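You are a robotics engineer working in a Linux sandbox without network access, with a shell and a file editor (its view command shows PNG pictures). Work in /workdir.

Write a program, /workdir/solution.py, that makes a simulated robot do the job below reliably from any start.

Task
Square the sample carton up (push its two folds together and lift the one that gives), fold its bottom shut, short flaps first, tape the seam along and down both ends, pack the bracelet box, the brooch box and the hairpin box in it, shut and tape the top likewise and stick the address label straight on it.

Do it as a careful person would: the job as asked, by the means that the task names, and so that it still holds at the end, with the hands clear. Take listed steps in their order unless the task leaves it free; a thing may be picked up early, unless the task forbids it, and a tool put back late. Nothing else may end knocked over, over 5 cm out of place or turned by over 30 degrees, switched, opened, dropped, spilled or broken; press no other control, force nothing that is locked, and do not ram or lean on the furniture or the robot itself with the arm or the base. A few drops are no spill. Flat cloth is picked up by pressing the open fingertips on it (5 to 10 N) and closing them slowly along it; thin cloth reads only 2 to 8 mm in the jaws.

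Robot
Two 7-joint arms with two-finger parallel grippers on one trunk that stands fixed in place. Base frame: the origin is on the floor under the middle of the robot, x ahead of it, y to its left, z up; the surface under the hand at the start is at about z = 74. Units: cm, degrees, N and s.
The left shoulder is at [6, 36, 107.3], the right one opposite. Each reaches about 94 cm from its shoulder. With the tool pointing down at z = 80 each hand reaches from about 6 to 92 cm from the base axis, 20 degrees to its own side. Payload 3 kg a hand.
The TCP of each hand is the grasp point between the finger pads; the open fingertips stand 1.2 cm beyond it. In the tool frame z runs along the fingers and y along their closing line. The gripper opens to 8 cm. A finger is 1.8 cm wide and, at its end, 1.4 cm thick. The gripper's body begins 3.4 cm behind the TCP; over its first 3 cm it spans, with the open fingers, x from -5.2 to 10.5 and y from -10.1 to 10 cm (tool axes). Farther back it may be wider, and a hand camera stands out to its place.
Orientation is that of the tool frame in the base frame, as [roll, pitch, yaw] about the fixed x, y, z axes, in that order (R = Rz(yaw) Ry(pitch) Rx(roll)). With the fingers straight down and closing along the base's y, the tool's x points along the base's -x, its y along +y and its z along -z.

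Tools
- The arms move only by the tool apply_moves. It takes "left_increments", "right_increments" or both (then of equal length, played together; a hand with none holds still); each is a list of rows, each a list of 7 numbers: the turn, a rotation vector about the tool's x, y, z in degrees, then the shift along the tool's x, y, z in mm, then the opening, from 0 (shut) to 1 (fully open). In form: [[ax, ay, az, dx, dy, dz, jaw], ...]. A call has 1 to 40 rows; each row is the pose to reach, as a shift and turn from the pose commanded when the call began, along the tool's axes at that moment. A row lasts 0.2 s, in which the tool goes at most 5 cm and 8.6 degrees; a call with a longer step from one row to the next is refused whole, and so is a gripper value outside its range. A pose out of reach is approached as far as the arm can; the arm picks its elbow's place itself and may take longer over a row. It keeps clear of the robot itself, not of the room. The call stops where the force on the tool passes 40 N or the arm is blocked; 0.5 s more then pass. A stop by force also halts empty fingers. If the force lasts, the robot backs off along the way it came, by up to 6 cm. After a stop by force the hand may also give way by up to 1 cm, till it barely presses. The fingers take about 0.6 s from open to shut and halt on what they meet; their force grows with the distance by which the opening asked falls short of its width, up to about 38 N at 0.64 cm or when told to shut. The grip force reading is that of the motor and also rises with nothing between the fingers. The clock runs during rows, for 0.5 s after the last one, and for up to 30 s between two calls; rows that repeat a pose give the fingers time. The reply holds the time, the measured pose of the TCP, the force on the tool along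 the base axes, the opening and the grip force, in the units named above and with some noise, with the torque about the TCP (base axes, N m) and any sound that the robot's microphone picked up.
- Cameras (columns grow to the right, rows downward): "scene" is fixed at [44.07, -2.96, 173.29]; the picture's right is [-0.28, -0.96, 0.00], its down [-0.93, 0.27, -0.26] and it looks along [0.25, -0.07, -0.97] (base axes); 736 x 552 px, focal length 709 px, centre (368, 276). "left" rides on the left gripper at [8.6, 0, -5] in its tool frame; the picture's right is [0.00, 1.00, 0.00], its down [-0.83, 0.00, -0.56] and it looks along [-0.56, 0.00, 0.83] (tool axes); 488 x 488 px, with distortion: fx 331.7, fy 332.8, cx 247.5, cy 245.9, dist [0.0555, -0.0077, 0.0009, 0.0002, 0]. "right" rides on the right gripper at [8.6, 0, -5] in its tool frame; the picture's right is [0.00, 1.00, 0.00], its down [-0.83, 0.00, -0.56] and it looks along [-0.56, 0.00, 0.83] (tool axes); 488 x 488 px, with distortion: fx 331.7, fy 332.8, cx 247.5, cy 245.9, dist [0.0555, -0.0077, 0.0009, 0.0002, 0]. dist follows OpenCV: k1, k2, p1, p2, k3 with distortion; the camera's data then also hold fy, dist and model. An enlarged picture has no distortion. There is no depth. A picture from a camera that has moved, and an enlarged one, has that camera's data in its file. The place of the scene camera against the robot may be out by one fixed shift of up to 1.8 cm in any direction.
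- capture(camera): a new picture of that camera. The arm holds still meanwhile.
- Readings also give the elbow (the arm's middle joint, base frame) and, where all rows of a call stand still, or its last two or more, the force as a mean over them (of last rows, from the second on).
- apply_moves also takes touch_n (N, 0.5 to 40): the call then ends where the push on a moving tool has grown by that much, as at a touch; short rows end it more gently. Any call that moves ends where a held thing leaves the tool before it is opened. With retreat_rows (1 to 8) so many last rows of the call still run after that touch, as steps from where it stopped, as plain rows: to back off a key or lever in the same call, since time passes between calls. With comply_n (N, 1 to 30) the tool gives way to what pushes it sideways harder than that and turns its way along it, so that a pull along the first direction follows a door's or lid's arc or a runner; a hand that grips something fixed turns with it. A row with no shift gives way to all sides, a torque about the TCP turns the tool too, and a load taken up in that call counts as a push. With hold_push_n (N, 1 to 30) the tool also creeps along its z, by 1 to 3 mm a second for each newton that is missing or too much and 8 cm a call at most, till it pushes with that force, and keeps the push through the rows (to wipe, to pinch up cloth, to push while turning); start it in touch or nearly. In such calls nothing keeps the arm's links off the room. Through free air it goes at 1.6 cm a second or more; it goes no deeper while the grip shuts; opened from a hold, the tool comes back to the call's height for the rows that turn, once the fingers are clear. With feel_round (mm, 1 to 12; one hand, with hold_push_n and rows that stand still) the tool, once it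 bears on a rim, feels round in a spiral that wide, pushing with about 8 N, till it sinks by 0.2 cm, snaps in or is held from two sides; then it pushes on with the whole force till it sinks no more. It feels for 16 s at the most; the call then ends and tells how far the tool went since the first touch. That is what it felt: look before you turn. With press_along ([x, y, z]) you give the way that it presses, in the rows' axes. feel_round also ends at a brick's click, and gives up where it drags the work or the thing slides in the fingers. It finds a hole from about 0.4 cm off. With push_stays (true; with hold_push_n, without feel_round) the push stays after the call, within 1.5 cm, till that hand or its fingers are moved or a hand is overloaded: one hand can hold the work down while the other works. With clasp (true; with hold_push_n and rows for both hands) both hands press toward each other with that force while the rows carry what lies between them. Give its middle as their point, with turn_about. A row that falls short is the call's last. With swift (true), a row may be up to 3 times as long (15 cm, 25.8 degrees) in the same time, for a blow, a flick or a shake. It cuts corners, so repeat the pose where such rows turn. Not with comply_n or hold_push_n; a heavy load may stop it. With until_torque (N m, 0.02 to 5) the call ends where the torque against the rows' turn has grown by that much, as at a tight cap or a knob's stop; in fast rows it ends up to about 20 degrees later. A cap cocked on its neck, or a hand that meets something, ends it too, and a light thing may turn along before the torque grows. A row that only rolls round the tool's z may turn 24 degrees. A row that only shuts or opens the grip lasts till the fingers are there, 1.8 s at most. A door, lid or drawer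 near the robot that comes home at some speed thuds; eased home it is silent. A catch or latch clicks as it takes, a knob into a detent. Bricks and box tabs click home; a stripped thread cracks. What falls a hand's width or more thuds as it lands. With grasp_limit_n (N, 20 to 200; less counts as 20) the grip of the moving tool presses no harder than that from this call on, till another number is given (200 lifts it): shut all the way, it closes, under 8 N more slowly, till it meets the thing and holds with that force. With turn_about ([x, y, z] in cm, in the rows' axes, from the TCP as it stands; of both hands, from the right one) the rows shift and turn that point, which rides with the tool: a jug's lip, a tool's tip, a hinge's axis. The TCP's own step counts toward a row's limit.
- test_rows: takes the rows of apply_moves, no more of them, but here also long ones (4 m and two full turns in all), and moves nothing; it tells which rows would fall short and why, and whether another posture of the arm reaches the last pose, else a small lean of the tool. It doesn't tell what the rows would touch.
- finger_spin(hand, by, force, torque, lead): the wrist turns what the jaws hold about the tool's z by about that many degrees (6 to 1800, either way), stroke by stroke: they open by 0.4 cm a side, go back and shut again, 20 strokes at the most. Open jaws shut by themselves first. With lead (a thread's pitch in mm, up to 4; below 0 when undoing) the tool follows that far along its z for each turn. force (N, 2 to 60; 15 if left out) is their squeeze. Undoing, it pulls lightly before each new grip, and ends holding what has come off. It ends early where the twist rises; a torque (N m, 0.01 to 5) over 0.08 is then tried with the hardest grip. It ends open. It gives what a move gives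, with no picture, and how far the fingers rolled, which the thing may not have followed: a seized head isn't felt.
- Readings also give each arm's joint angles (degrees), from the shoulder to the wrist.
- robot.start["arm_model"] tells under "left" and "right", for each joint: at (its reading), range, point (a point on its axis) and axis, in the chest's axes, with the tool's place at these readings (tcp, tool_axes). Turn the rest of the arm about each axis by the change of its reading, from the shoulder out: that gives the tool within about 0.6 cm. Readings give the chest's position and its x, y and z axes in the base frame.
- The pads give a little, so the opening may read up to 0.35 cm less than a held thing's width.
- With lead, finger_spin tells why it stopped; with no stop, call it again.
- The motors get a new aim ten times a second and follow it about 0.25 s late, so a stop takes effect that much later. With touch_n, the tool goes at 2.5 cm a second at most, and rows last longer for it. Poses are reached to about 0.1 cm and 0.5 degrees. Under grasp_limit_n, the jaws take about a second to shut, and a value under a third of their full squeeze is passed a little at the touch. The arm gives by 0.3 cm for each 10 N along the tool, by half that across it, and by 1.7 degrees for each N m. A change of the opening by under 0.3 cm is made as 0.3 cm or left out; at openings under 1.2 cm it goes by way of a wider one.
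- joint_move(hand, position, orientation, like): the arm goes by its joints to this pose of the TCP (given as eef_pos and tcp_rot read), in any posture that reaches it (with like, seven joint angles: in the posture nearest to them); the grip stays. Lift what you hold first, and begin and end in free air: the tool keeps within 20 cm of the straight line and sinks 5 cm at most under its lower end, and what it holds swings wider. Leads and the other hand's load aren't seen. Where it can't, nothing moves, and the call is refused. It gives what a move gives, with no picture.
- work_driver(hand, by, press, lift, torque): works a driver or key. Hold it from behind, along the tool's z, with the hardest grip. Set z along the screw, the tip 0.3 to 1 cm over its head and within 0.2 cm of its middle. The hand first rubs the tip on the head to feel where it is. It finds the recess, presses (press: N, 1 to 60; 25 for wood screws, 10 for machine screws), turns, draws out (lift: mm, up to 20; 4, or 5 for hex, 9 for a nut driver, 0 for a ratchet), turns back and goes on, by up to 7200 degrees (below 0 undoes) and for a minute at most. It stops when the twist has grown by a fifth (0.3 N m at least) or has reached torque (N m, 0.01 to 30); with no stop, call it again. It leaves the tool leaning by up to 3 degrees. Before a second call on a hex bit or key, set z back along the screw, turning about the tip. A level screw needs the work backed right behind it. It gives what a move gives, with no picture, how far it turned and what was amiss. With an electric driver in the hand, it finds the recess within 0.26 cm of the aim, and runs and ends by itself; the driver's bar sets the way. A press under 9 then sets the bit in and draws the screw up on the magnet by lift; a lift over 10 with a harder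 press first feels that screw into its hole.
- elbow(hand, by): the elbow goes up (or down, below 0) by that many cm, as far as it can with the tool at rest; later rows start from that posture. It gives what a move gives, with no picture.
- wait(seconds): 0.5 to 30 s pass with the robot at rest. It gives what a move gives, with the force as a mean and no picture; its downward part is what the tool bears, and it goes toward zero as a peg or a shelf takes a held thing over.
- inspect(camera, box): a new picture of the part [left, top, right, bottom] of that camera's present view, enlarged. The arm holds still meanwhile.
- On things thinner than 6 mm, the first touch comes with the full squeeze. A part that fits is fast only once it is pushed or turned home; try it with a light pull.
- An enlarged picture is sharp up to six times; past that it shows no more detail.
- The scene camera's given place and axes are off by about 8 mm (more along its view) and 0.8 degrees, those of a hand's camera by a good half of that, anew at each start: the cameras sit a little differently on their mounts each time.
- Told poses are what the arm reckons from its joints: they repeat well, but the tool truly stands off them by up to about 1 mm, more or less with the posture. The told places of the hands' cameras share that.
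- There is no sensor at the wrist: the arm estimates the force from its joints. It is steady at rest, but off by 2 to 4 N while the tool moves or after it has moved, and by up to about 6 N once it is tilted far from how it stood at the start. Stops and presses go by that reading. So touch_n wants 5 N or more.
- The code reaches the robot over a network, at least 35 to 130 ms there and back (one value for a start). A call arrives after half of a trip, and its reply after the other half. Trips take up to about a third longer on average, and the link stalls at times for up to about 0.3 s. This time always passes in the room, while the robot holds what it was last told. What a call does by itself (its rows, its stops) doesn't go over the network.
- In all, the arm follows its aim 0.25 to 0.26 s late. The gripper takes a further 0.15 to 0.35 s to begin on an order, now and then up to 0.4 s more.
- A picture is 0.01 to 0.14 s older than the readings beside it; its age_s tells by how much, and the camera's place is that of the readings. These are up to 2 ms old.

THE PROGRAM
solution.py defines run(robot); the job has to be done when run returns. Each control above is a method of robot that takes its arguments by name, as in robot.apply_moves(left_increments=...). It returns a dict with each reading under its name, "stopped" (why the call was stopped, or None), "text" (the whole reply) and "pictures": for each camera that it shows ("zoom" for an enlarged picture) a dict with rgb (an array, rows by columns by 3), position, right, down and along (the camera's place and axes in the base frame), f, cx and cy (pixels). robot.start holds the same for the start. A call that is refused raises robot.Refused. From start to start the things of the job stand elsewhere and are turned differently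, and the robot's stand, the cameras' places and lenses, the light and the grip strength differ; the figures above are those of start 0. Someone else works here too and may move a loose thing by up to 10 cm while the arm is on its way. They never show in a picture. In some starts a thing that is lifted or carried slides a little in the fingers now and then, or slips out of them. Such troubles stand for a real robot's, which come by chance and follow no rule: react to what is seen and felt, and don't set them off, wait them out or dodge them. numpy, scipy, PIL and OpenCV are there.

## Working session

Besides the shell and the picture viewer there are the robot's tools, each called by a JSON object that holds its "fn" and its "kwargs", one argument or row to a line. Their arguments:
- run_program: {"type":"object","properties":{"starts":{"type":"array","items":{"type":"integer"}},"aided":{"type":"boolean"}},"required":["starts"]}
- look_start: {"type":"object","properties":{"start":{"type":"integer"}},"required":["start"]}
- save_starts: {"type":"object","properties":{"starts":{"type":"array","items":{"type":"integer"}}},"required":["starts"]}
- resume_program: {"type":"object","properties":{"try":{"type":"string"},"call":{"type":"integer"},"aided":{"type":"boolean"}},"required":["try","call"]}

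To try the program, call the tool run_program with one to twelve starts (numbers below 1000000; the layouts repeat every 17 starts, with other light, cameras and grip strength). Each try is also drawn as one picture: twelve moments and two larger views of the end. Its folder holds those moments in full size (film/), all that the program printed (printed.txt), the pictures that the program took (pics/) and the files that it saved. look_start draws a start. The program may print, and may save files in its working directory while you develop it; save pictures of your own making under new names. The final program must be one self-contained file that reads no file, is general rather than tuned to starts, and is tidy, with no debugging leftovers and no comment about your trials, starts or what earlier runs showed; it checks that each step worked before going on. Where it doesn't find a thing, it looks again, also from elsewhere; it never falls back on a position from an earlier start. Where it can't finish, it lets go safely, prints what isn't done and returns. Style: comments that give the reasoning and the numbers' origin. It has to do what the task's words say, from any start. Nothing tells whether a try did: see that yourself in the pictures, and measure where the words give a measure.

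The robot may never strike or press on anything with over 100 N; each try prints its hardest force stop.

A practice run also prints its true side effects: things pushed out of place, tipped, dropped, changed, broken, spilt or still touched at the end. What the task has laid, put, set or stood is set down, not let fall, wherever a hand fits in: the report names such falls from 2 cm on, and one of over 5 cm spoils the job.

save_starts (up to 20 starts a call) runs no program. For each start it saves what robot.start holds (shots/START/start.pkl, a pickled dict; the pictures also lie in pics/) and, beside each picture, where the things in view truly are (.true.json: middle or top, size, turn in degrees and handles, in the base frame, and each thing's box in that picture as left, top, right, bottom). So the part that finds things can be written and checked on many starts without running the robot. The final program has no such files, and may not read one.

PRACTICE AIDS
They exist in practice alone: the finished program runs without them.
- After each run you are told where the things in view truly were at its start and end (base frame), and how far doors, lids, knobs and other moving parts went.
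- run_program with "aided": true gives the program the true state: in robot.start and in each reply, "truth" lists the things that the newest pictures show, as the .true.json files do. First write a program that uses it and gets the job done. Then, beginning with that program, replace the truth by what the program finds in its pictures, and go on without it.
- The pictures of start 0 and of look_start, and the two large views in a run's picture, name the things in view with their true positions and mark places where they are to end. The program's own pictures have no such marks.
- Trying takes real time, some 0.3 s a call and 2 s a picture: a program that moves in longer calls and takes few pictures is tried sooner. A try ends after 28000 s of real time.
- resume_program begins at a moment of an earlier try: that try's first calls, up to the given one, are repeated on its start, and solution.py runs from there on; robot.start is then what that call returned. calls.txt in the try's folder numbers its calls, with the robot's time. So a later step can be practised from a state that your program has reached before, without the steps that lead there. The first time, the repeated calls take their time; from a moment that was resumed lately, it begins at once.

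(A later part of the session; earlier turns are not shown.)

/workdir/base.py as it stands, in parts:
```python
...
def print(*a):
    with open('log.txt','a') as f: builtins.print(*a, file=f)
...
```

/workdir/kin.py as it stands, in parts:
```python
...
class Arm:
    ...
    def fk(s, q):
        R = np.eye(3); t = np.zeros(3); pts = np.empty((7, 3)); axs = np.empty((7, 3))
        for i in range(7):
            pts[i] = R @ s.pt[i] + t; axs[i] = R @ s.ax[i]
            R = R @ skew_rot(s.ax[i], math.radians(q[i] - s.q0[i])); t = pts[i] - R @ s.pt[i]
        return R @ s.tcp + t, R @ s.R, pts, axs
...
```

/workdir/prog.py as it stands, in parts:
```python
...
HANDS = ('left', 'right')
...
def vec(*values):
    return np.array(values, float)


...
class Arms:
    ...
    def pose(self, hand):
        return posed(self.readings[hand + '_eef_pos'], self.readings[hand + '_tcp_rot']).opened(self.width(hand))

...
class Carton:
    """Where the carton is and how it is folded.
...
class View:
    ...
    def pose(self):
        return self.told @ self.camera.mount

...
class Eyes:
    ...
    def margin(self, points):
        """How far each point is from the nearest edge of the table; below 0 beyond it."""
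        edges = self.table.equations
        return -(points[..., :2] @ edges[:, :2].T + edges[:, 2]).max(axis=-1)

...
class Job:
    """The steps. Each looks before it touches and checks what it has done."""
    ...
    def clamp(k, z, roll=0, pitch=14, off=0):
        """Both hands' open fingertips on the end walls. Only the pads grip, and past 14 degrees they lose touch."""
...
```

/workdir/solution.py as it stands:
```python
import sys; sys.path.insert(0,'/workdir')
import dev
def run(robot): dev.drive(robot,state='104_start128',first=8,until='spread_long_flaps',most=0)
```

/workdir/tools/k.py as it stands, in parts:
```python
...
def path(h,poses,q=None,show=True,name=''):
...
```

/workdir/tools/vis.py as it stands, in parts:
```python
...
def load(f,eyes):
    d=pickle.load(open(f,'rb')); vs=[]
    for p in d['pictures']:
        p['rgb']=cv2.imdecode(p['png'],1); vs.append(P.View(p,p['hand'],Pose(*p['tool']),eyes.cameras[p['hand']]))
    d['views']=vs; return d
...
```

{"fn": "resume_program", "kwargs": {
  "try": "104_start128",
  "call": 192,
  "aided": true
}}

```text
start 128: the program ran to its end; ended at 476 s after 6 calls; force stops 0; side effects: sample carton right is still touched; sample carton left is still touched; picture: runs/110_start128/film.png
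truly, at the start (base frame, cm): bracelet box middle [67.8, -0.3, 75.6], turned -85.0 degrees; sample carton inside top [72.3, -15.2, 81.8], turned -159.0 degrees; brooch box middle [64.7, 12.2, 75.8], turned 116.0 degrees; hairpin box middle [65.9, 22.2, 75.5], turned -113.0 degrees; address label middle [91.0, 11.4, 81.5], turned -78.0 degrees; sample carton back bottom flap middle [56.7, -16.4, 75.1], turned to 0.0 degrees (shut 90.0, open 0.0); sample carton right bottom flap middle [53.6, -18.1, 74.4], turned to -0.0 degrees (shut 90.0, open 0.0); sample carton back wall middle [59.8, -24.5, 75.1], turned to 178.0 degrees (shut 90.0, open 0.0); sample carton right wall middle [56.5, -25.8, 74.4], turned to 2.0 degrees (shut 90.0, open 0.0); sample carton back top flap middle [62.9, -32.5, 75.1], turned to 0.0 degrees (shut 90.0, open 0.0); sample carton right top flap middle [59.5, -33.4, 74.4], turned to -0.0 degrees (shut 90.0, open 0.0); sample carton front bottom flap middle [70.7, -11.0, 74.2], turned to 0.0 degrees (shut 90.0, open 0.0); sample carton left bottom flap middle [74.1, -10.2, 74.8], turned to 0.0 degrees (shut 90.0, open 0.0); sample carton left wall middle [77.1, -17.8, 74.8], turned to 2.0 degrees (shut 90.0, open 0.0); sample carton front top flap middle [76.9, -27.2, 74.2], turned to 0.0 degrees (shut 90.0, open 0.0); sample carton left top flap middle [80.0, -25.5, 74.8], turned to 0.0 degrees (shut 90.0, open 0.0)
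truly, at the end (base frame, cm): sample carton middle [61.2, -10.8, 93.7], turned -60.0 degrees; bracelet box middle [76.0, 30.0, 75.6], turned -90.0 degrees; brooch box middle [64.7, 12.2, 75.8], turned 116.0 degrees; hairpin box middle [65.9, 22.2, 75.5], turned -113.0 degrees; address label middle [91.0, 11.4, 81.5], turned -78.0 degrees; sample carton left wall middle [50.1, -4.6, 89.8], turned to 87.4 degrees (shut 90.0, open 0.0); sample carton right wall middle [61.3, -23.9, 89.4], turned to 87.4 degrees (shut 90.0, open 0.0); sample carton left top flap middle [46.3, -6.9, 96.8], turned to -1.1 degrees (shut 90.0, open 0.0); sample carton right top flap middle [57.6, -26.2, 96.4], turned to 0.3 degrees (shut 90.0, open 0.0); sample carton right bottom flap middle [61.0, -19.7, 86.2], turned to 99.5 degrees (shut 90.0, open 0.0); sample carton left bottom flap middle [54.0, -6.6, 86.2], turned to 92.1 degrees (shut 90.0, open 0.0); sample carton front bottom flap middle [60.5, -11.0, 87.6], turned to 90.3 degrees (shut 90.0, open 0.0); sample carton back bottom flap middle [55.2, -14.8, 83.5], turned to 90.5 degrees (shut 90.0, open 0.0); sample carton front top flap middle [57.3, -13.2, 101.0], turned to 0.4 degrees (shut 90.0, open 0.0); blue tape gun middle [78.0, -54.1, 76.9], turned -3.0 degrees; leaflet middle [103.4, -23.0, 87.3], turned -85.0 degrees
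truly, parts that move: sample carton back bottom flap turns from 90 (shut) to 0 (open) degrees: 0 at the start, -6.6 to 90.6 on the way, 90.5 at the end; sample carton right bottom flap turns from 90 (shut) to 0 (open) degrees: -0 at the start, -0 to 166.4 on the way, 99.5 at the end; sample carton back wall turns from 90 (shut) to 0 (open) degrees: 178 at the start, 72.4 to 178 on the way, 92.6 at the end; sample carton right wall turns from 90 (shut) to 0 (open) degrees: 2 at the start, 2 to 107.6 on the way, 87.4 at the end; sample carton back top flap turns from 90 (shut) to 0 (open) degrees: 0 at the start, 0 to 2.2 on the way, 1.3 at the end; sample carton right top flap turns from 90 (shut) to 0 (open) degrees: -0 at the start, -0 to 0.3 on the way, 0.3 at the end; sample carton front bottom flap turns from 90 (shut) to 0 (open) degrees: 0 at the start, -0.3 to 90.4 on the way, 90.3 at the end; sample carton left bottom flap turns from 90 (shut) to 0 (open) degrees: 0 at the start, 0 to 144.1 on the way, 92.1 at the end
Setback: the left hand fell short of its pose
```

```bash
cd /workdir; cat runs/110_start128/log.txt | cut -c1-190 | head -50
```

```text
STEP 8 turn_over call 192
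#193 j R[64.9 -29.4 106.1] F[1 1 2] w8.0 q[-11 33 2 82 46 110 -132] el129 
#194 j L[46.9 0.3 106.0] F[2 -0 -3] w8.0 q[39 -9 3 140 131 20 -140] el140 
#195 a L[47.0 0.3 90.3] F[4 -0 -1] w8.0 R[64.9 -29.4 90.3] F[-0 2 2] w8.0 
#196 a L[48.6 -2.4 85.0] F[1 1 -3] w8.0 R[63.3 -26.8 85.1] F[1 0 3] w8.0 
#197 a L[49.4 -3.7 85.1] F[-5 12 0] w8.0 R[62.5 -25.6 85.2] F[4 -9 2] w8.0 
#198 a L[48.1 -4.0 91.2] F[-2 10 -4] w8.0 q[-33 48 67 138 163 47 -70] el126 R[61.7 -25.6 91.2] F[6 -9 1] w8.0  left hand out of reach, approached as far as the arm can: row 34 (row 34: joint
#  moved sample carton [49.3 -18.6 86.5] y-56 (#197) -> [61.2 -10.8 93.7] y-60 t122
!! SETBACK #198 the left hand fell short of its pose turn_over:1908 together:239
HALT 198
```

```bash
cd /workdir; cat > tools/swing.py <<'EOF'
import sys,pickle; sys.path.insert(0,'/workdir')
import kin, dev
from prog import *
from builtins import print
fmt=dev.fmt
START=pickle.load(open('/workdir/shots/0/start.pkl','rb')); A={h:kin.Arm(START,h) for h in HANDS}
def solve(a,q,pose,it=30):
    for k in range(it):
        pc,Rc,pts,axs=a.fk(q); e=np.r_[pose.p-pc,20*Rotation.from_matrix(pose.R@Rc.T).as_rotvec()]
        J=np.vstack([np.cross(axs,pc-pts).T,20*axs.T]); dq=J.T@np.linalg.solve(J@J.T+.3*np.eye(6),e); q=q+np.degrees(dq*min(1,.3/(np.abs(dq).max()+1e-9)))
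    return q,J
def family(h,pose,q,n=7,d=14):
    a=A[h]; q,J=solve(a,np.array(q,float),pose); out=[q]
    for s in (1,-1):
        r=q; last=None; part=[]
        for i in range(n*4):
            r,J=solve(a,r,pose,4); v=np.linalg.svd(J)[2][-1]; v*=s*np.sign(v[0]) if last is None else np.sign(v@last); last=v; r=r+d/4*v
            if i%4==3: part.append(solve(a,r,pose,6)[0])
        out=out+part if s==1 else part[::-1]+out
    for r in out: print('  ',fmt(r,0),'elbow',fmt(a.fk(r)[2][3],0),'m%.0f'%a.margin(r))
if __name__=='__main__':
    k=Carton(vec(55,-14.9,0),-60,'upright',92.6)
    for z,roll in ((91,90),(81,0)):
        print(z,roll); family('left',Job.clamp(k,z,roll)['left'],[37,23,4,131,158,50,8-roll],5,20)
EOF
python3 tools/swing.py
```

```text
91 90
   [-29 47 61 137 147 55 -116] elbow [32 42 126] m17
   [-19 37 53 138 150 61 -106] elbow [30 37 130] m14
   [-7 29 42 139 152 65 -99] elbow [27 33 132] m12
   [6 25 30 140 155 69 -93] elbow [25 30 133] m9
   [20 22 17 140 157 71 -89] elbow [23 27 134] m7
   [34 21 4 141 159 73 -85] elbow [22 25 134] m5
   [48 21 -10 141 161 74 -81] elbow [20 23 134] m3
   [62 23 -23 142 163 76 -77] elbow [18 20 133] m1
   [76 26 -36 142 166 78 -72] elbow [15 18 133] m-2
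   [90 32 -47 142 170 79 -65] elbow [12 15 131] m-6
   [101 40 -56 142 176 80 -57] elbow [8 11 128] m-12
81 0
   [-25 60 56 129 152 42 -37] elbow [36 42 119] m12
   [-16 50 48 130 152 48 -26] elbow [34 37 124] m12
   [-4 42 39 132 154 52 -17] elbow [32 33 127] m10
   [8 36 28 132 155 56 -9] elbow [30 29 128] m9
   [22 33 15 133 157 59 -2] elbow [27 25 129] m7
   [36 32 3 134 159 62 4] elbow [25 22 130] m5
   [50 32 -10 134 161 64 10] elbow [22 19 130] m3
   [64 34 -22 135 164 66 16] elbow [19 16 129] m0
   [77 38 -34 135 167 68 23] elbow [16 13 128] m-3
   [90 45 -44 136 171 70 31] elbow [12 10 126] m-7
   [101 54 -52 136 176 72 41] elbow [7 7 122] m-12
```

```bash
cd /workdir; wc -l src/*.py; cat tools/res.sh tools/full.sh
```

```text
   369 src/a_base.py
   204 src/b_things.py
   472 src/c_eyes.py
  1009 src/d_job.py
  2054 total
#!/bin/bash
# res.sh run step [until] [most]: write a resuming solution.py and tell the call
r=$(basename $(ls -d /workdir/runs/$1 | tail -1))
printf "import sys; sys.path.insert(0,'/workdir')\nimport dev\ndef run(robot): dev.drive(robot,state='$r',first=$2,until='$3',most=${4:-1})\n" > /workdir/solution.py
echo $r $(python3 -c "
import sys,pickle; sys.path.insert(0,'/workdir'); import dev
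print(pickle.load(open('/workdir/runs/$r/state$2.pk','rb'))['n'])")
#!/bin/bash
# full.sh [until[:n]] [most setbacks]
printf "import sys; sys.path.insert(0,'/workdir')\nimport dev\ndef run(robot): dev.drive(robot,until='$1',most=${2:-3})\n" > /workdir/solution.py
cd /workdir; python3 -c "import dev"
```

```bash
cd /workdir; cat src/a_base.py
```

```text
"""Set up a folding carton, pack three gift boxes in it, tape it shut and label it.

Lengths are in cm, angles in degrees, forces in N, all in the robot's base frame.
Everything is found with the two hand cameras, which are first calibrated on the table.
"""
import collections
import contextlib
import copy
import functools
import itertools
import math
from dataclasses import dataclass, field, replace

import cv2
import numpy as np
from scipy import ndimage
from scipy.optimize import least_squares
from scipy.spatial import ConvexHull
from scipy.spatial.transform import Rotation

X, Y, Z = np.eye(3)
HANDS = ('left', 'right')
OTHER = {'left': 'right', 'right': 'left'}
TABLE = 74.0
SHOULDER = {'left': np.array([6.0, 36.0, 107.3]), 'right': np.array([6.0, -36.0, 107.3])}
OPEN = 8.0      # the jaws' full opening
TIP = 1.2       # the fingertips stand this far beyond the TCP


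class Snag(Exception):
    """A step did not go as planned."""


class Slip(Snag):
    """A held thing has left the fingers."""


# ---------------------------------------------------------------- geometry

def vec(*values):
    return np.array(values, float)


def first(items):
    return items[0]


def unit(v):
    return np.asarray(v, float) / np.linalg.norm(v)


def level(v):
    return vec(v[0], v[1], 0)


def sind(angle):
    return math.sin(math.radians(angle))


def cosd(angle):
    return math.cos(math.radians(angle))


def wrap(angle, period=360):
    return (angle + period / 2) % period - period / 2


def direction(heading):
    return vec(cosd(heading), sind(heading), 0)


def heading_of(v):
    return math.degrees(math.atan2(v[1], v[0]))


def turned(axis, angle):
    return cv2.Rodrigues(unit(axis) * math.radians(angle))[0]


def rotvec(R):
    return Rotation.from_matrix(R).as_rotvec(degrees=True)


def angle_between(Ra, Rb):
    return float(np.linalg.norm(rotvec(Ra.T @ Rb)))


def tool(toward, lean, camera):
    """Tool axes: fingers leaning from straight down toward a level direction, camera (tool x) on a given side."""
    z = toward * sind(lean) - Z * cosd(lean)
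    x = unit(camera - z * (camera @ z))
    return np.column_stack([x, np.cross(z, x), z])


def upright(camera):
    """Tool axes with the fingers straight down."""
    return tool(X, 0, camera)


@dataclass
class Pose:
    """A place and axes; for a hand also the opening of its jaws (None leaves it as it is)."""
    p: np.ndarray
    R: np.ndarray
    gap: float = None

    def __add__(self, shift):
        return Pose(self.p + shift, self.R, self.gap)

    def __matmul__(self, other):
        return Pose(self.p + self.R @ other.p, self.R @ other.R, other.gap)

    def inverse(self):
        return Pose(-self.R.T @ self.p, self.R.T)

    def place(self, points):
        return np.asarray(points, float) @ self.R.T + self.p

    def at_height(self, z):
        return Pose(vec(self.p[0], self.p[1], z), self.R, self.gap)

    def opened(self, gap):
        return Pose(self.p, self.R, gap)

    @property
    def heading(self):
        return heading_of(self.R[:, 0])

    @property
    def angles(self):
        return Rotation.from_matrix(self.R).as_euler('xyz', degrees=True)


def lying_at(p, heading):
    return Pose(np.asarray(p, float), turned(Z, heading))


def posed(p, angles):
    """The pose with this roll, pitch and yaw."""
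    return Pose(np.asarray(p, float), Rotation.from_euler('xyz', angles, degrees=True).as_matrix())


def tip_at(point, R, edge, gap):
    """The pose that puts the fingertips' end, `edge` along tool x from their middle, on a point."""
    return Pose(point - R @ vec(edge, 0, TIP), R, gap)


def patch(middle, heading, length, width):
    """A block over a rectangle of the table."""
    return lying_at(level(middle) + TABLE * Z, heading), vec(length, width, 20)


def clearance(points, blocks):
    """Least distance from points to blocks (pose of the middle, size); below 0 inside one."""
    least = math.inf
    for pose, size in blocks:
        q = np.abs((points - pose.p) @ pose.R) - np.asarray(size) / 2
        least = min(least, (np.linalg.norm(np.maximum(q, 0), axis=1) + np.minimum(q.max(axis=1), 0)).min())
    return least


# ---------------------------------------------------------------- arms

class Arms:
    """Moves in the base frame, on top of the robot's tool-frame rows."""

    PARK = {'left': Pose(vec(45, 42, 108), upright(-X)), 'right': Pose(vec(45, -45, 108), upright(-X))}

    def __init__(self, robot):
        self.robot = robot
        self.readings = robot.start
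        self.aim = {hand: self.pose(hand) for hand in HANDS}

    def call(self, control, **arguments):
        reply = getattr(self.robot, control)(**arguments)
        if 'left_eef_pos' in reply:
            self.readings = reply
        return reply

    @staticmethod
    def snag(stopped):
        return (Slip if 'left the tool' in stopped else Snag)(stopped)

    def pose(self, hand):
        return posed(self.readings[hand + '_eef_pos'], self.readings[hand + '_tcp_rot']).opened(self.width(hand))

    def width(self, hand):
        return self.readings[hand + '_gripper_width']

    def force(self, hand):
        return vec(*self.readings[hand + '_ft_force'])

    def wait(self, seconds):
        self.call('wait', seconds=seconds)

    def rows(self, ways, step, turn):
        """Cut the hands' ways into equally many poses, each within step and turn of the last."""
        rows = {hand: [self.aim[hand]] for hand in ways}
        for goals in zip(*ways.values()):
            legs = {hand: (rows[hand][-1], goal) for hand, goal in zip(ways, goals)}
            count = max(1, *(math.ceil(max(np.linalg.norm(b.p - a.p) / step, angle_between(a.R, b.R) / turn) - 1e-6)
                             for a, b in legs.values()))
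            for hand, (a, b) in legs.items():
                swing, gap = rotvec(a.R.T @ b.R), a.gap if b.gap is None else b.gap
                for t in np.arange(1, count + 1) / count:
                    R = a.R @ Rotation.from_rotvec(swing * t, degrees=True).as_matrix()
                    rows[hand].append(Pose(a.p + t * (b.p - a.p), R, a.gap + t * (gap - a.gap)))
        return {hand: poses[1:] for hand, poses in rows.items()}

    def move(self, ways, step=3.0, turn=7.0, settle=0, **options):
        """Go through poses ({hand: pose or list}) in straight lines; True if a touch that was asked for came."""
        rows = self.rows({hand: way if isinstance(way, list) else [way] for hand, way in ways.items()}, step, turn)
        rows = {hand: poses + poses[-1:] * settle for hand, poses in rows.items()}
        for row in range(0, len(next(iter(rows.values()))), 40):
            increments = {}
            for hand, poses in rows.items():
                back = self.aim[hand].inverse()
                increments[hand + '_increments'] = [
                    [*map(float, rotvec(q.R)), *map(float, 10 * q.p), float(np.clip(q.gap / OPEN, 0, 1))]
                    for q in (back @ pose for pose in poses[row:row + 40])]
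            stopped = self.call('apply_moves', **increments, **options)['stopped']
            for hand, poses in rows.items():
                self.aim[hand] = poses[row:row + 40][-1]
            short = [hand for hand in rows if np.linalg.norm(self.pose(hand).p - self.aim[hand].p) > 1.6
                     or angle_between(self.pose(hand).R, self.aim[hand].R) > 6]
            if stopped or short:
                for hand in rows:
                    self.aim[hand] = self.pose(hand).opened(self.aim[hand].gap)
                if stopped and 'touch_n' in options and 'as was asked' in stopped:
                    return True
                raise self.snag(stopped or f'the {short[0]} hand fell short of its pose')
        return False

    def go(self, hand, way, **options):
        return self.move({hand: way}, **options)

    def together(self, stations, **options):
        """Take both hands through a list of {hand: pose}."""
        return self.move({hand: [poses[hand] for poses in stations] for hand in HANDS}, **options)

    def shift(self, hand, by, **options):
        return self.go(hand, self.aim[hand] + by, **options)

    def grip(self, hand, gap, **options):
        self.aim[hand] = self.aim[hand].opened(gap)
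        self.go(hand, self.aim[hand], settle=5, **options)

    def within_reach(self, hand, pose):
        """The pose, drawn toward the shoulder where the reach ends."""
        while self.spare_reach(hand, pose) < -0.5:
            pose += unit(level(SHOULDER[hand] - pose.p)) / 2
        return pose

    def column(self, hand, pose, z):
        """The way up from a pose to height z."""
        return [self.within_reach(hand, pose.at_height(height))
                for height in np.linspace(pose.p[2], z, math.ceil((z - pose.p[2]) / 4) + 1)[1:]]

    def follow(self, ways, **options):
        """Move along ways of unequal length; a hand that is through waits at its end."""
        ways = {hand: way for hand, way in ways.items() if way}
        if ways:
            count = max(map(len, ways.values()))
            self.move({hand: way + way[-1:] * (count - len(way)) for hand, way in ways.items()}, **options)

    def rise(self, z, *hands):
        self.follow({hand: self.column(hand, self.aim[hand], z) for hand in hands if self.aim[hand].p[2] < z - 1}, step=4.5)

    def unwind(self, hand, z):
        """Raise the whole arm about its shoulder. That works even where the wrist's joints are at their limits."""
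        shoulder = lying_at(SHOULDER[hand], 0)
        way = [self.aim[hand]]
        axis = np.cross(way[0].p - shoulder.p, Z)
        while way[-1].p[2] < z:
            way.append(shoulder @ Pose(0 * X, turned(axis, 3)) @ shoulder.inverse() @ way[-1])
        self.go(hand, way)

    @staticmethod
    def posture(hand, pose):
        """Joint angles near the usual elbow-up posture for a pose."""
        side = 1 if hand == 'left' else -1
        bearing = heading_of(pose.p - SHOULDER[hand])
        tilt = Rotation.align_vectors([-Z], [pose.R[:, 2]])[0]
        # Joint 7 runs from -209 to 119 and follows the tool's yaw against the arm's bearing.
        roll = wrap(side * (heading_of(-tilt.apply(pose.R[:, 0])) - bearing) + 45) - 45
        return [-side * bearing, 15, 0, 120, 0, 50, roll]

    def swing(self, hand, pose, like=None):
        """Go by the joints, which also sets the arm's posture."""
        reply = self.call('joint_move', hand=hand, position=[float(x) for x in pose.p],
                          orientation=[float(x) for x in pose.angles],
                          like=[float(x) for x in like or self.posture(hand, pose)])
        self.aim[hand] = (self.pose(hand) if reply['stopped'] else pose).opened(self.aim[hand].gap)
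        if reply['stopped']:
            raise self.snag(reply['stopped'])

    def lower_elbow(self, hand, z):
        """In straight moves the elbow creeps upward, which takes the wrist through its singular posture."""
        by = z - self.readings[hand + '_elbow'][2]
        if by < -2:
            self.call('elbow', hand=hand, by=float(by))

    def hop(self, goals, high, like=None):
        """Up, across by the joints and straight down to the goals."""
        self.rise(high, *goals)
        ways = {hand: self.column(hand, goal, max(high, goal.p[2]))[::-1] + [goal] for hand, goal in goals.items()}
        # The hand whose goal lies clearer of the other hand goes first.
        order = sorted(goals, key=lambda hand: -np.linalg.norm(ways[hand][0].p - self.aim[OTHER[hand]].p))
        for hand in order:
            try:
                self.swing(hand, ways[hand][0], like and like.get(hand))
            except self.robot.Refused:
                # No direct way: a hand that is still to move steps aside, and this one starts afresh.
                for other in order[order.index(hand):][::-1]:
                    self.swing(other, self.PARK[other].at_height(high))
                self.swing(hand, ways[hand][0], like and like.get(hand))
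        self.follow({hand: way for hand, way in ways.items()
                     if len(way) > 1 or way[0].gap not in (None, self.aim[hand].gap)}, step=4.5)

    def crossing(self, hand, goal):
        """A straight way to the goal on which the hand spins in the sense that its last joint has room for."""
        start, side = self.aim[hand], 1 if hand == 'left' else -1
        spin = (side * (self.posture(hand, goal)[6] - self.posture(hand, start)[6])
                + heading_of(goal.p - SHOULDER[hand]) - heading_of(start.p - SHOULDER[hand]))
        lean = Rotation.from_matrix((turned(Z, spin) @ start.R).T @ goal.R).as_rotvec()
        return [Pose(start.p + t * (goal.p - start.p), turned(Z, t * spin) @ start.R @ cv2.Rodrigues(t * lean)[0], start.gap)
                for t in np.linspace(0, 1, 17)]

    def carry(self, hand, goal, load, blocks):
        """Take a load (points in the tool's axes) to over the goal, no higher than it must go: it might slip."""
        way = self.crossing(hand, goal)
        points = np.vstack([part - pose.p[2] * Z for pose in way for part in (pose.place(load), self.outline(hand, pose))])
        z = max(way[0].p[2], goal.p[2])
        while clearance(points + z * Z, blocks) < 1.5 and z < 125:
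            z += 1
        self.go(hand, [self.within_reach(hand, pose.at_height(z)) for pose in way], step=2.5, settle=1)

    def park(self, *hands, high=108):
        self.hop({hand: self.PARK[hand].at_height(high) for hand in hands
                  if np.linalg.norm(self.aim[hand].p - self.PARK[hand].at_height(high).p) > 1}, high)

    def give_way(self, hand, point):
        """Park a hand, and farther out if the other one is to work at a point on its side."""
        if abs(point[1] - self.PARK[hand].p[1]) > 32:
            self.park(hand)
        else:
            self.hop({hand: self.PARK[hand] + vec(-10, math.copysign(23, self.PARK[hand].p[1]), 4)}, 108)

    def outline(self, hand, pose):
        """Points on the outside of a hand and its wrist, for judging room."""
        half = pose.gap / 2
        points = [(x, y, z) for x in (-2, 2) for y in np.linspace(-10.1, 10.1, 9) for z in (-3.4, -10)]
        points += [(x, y, z) for x, z in ((-5.2, -4.2), (6.7, -3.2), (10.5, -3.2)) for y in (-1.7, 0, 1.7)]
        points += [(x, s * (half + y), z) for x in (-0.9, 0.9) for s in (-1, 1) for y, z in ((1.4, TIP), (2.6, -3.4))]
        # The wrist's housing begins 11 cm behind the TCP, on the side of the shoulder; the forearm bulges toward the other arm.
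        aside = unit(np.cross(pose.R[:, 2], SHOULDER[hand] - pose.p))
        inward, inner = np.cross(aside, pose.R[:, 2]), aside if hand == 'right' else -aside
        housing = [pose.p - back * pose.R[:, 2] + d * inward + s * inner
                   for d in (4, 8, 12, 17) for s, back in ((-5, 11), (0, 11), (5, 11), (9, 14), (13.5, 14))]
        return np.vstack([pose.place(points), housing])

    def spare_roll(self, hand, pose):
        """How much farther the last joint could turn in the usual posture."""
        return 164 - abs(self.posture(hand, pose)[6] + 45)

    @staticmethod
    def spare_reach(hand, pose):
        """How much farther the wrist, 21 cm behind the TCP, could go from the shoulder."""
        return 78.5 - np.linalg.norm(pose.p - 21 * pose.R[:, 2] - SHOULDER[hand])
```

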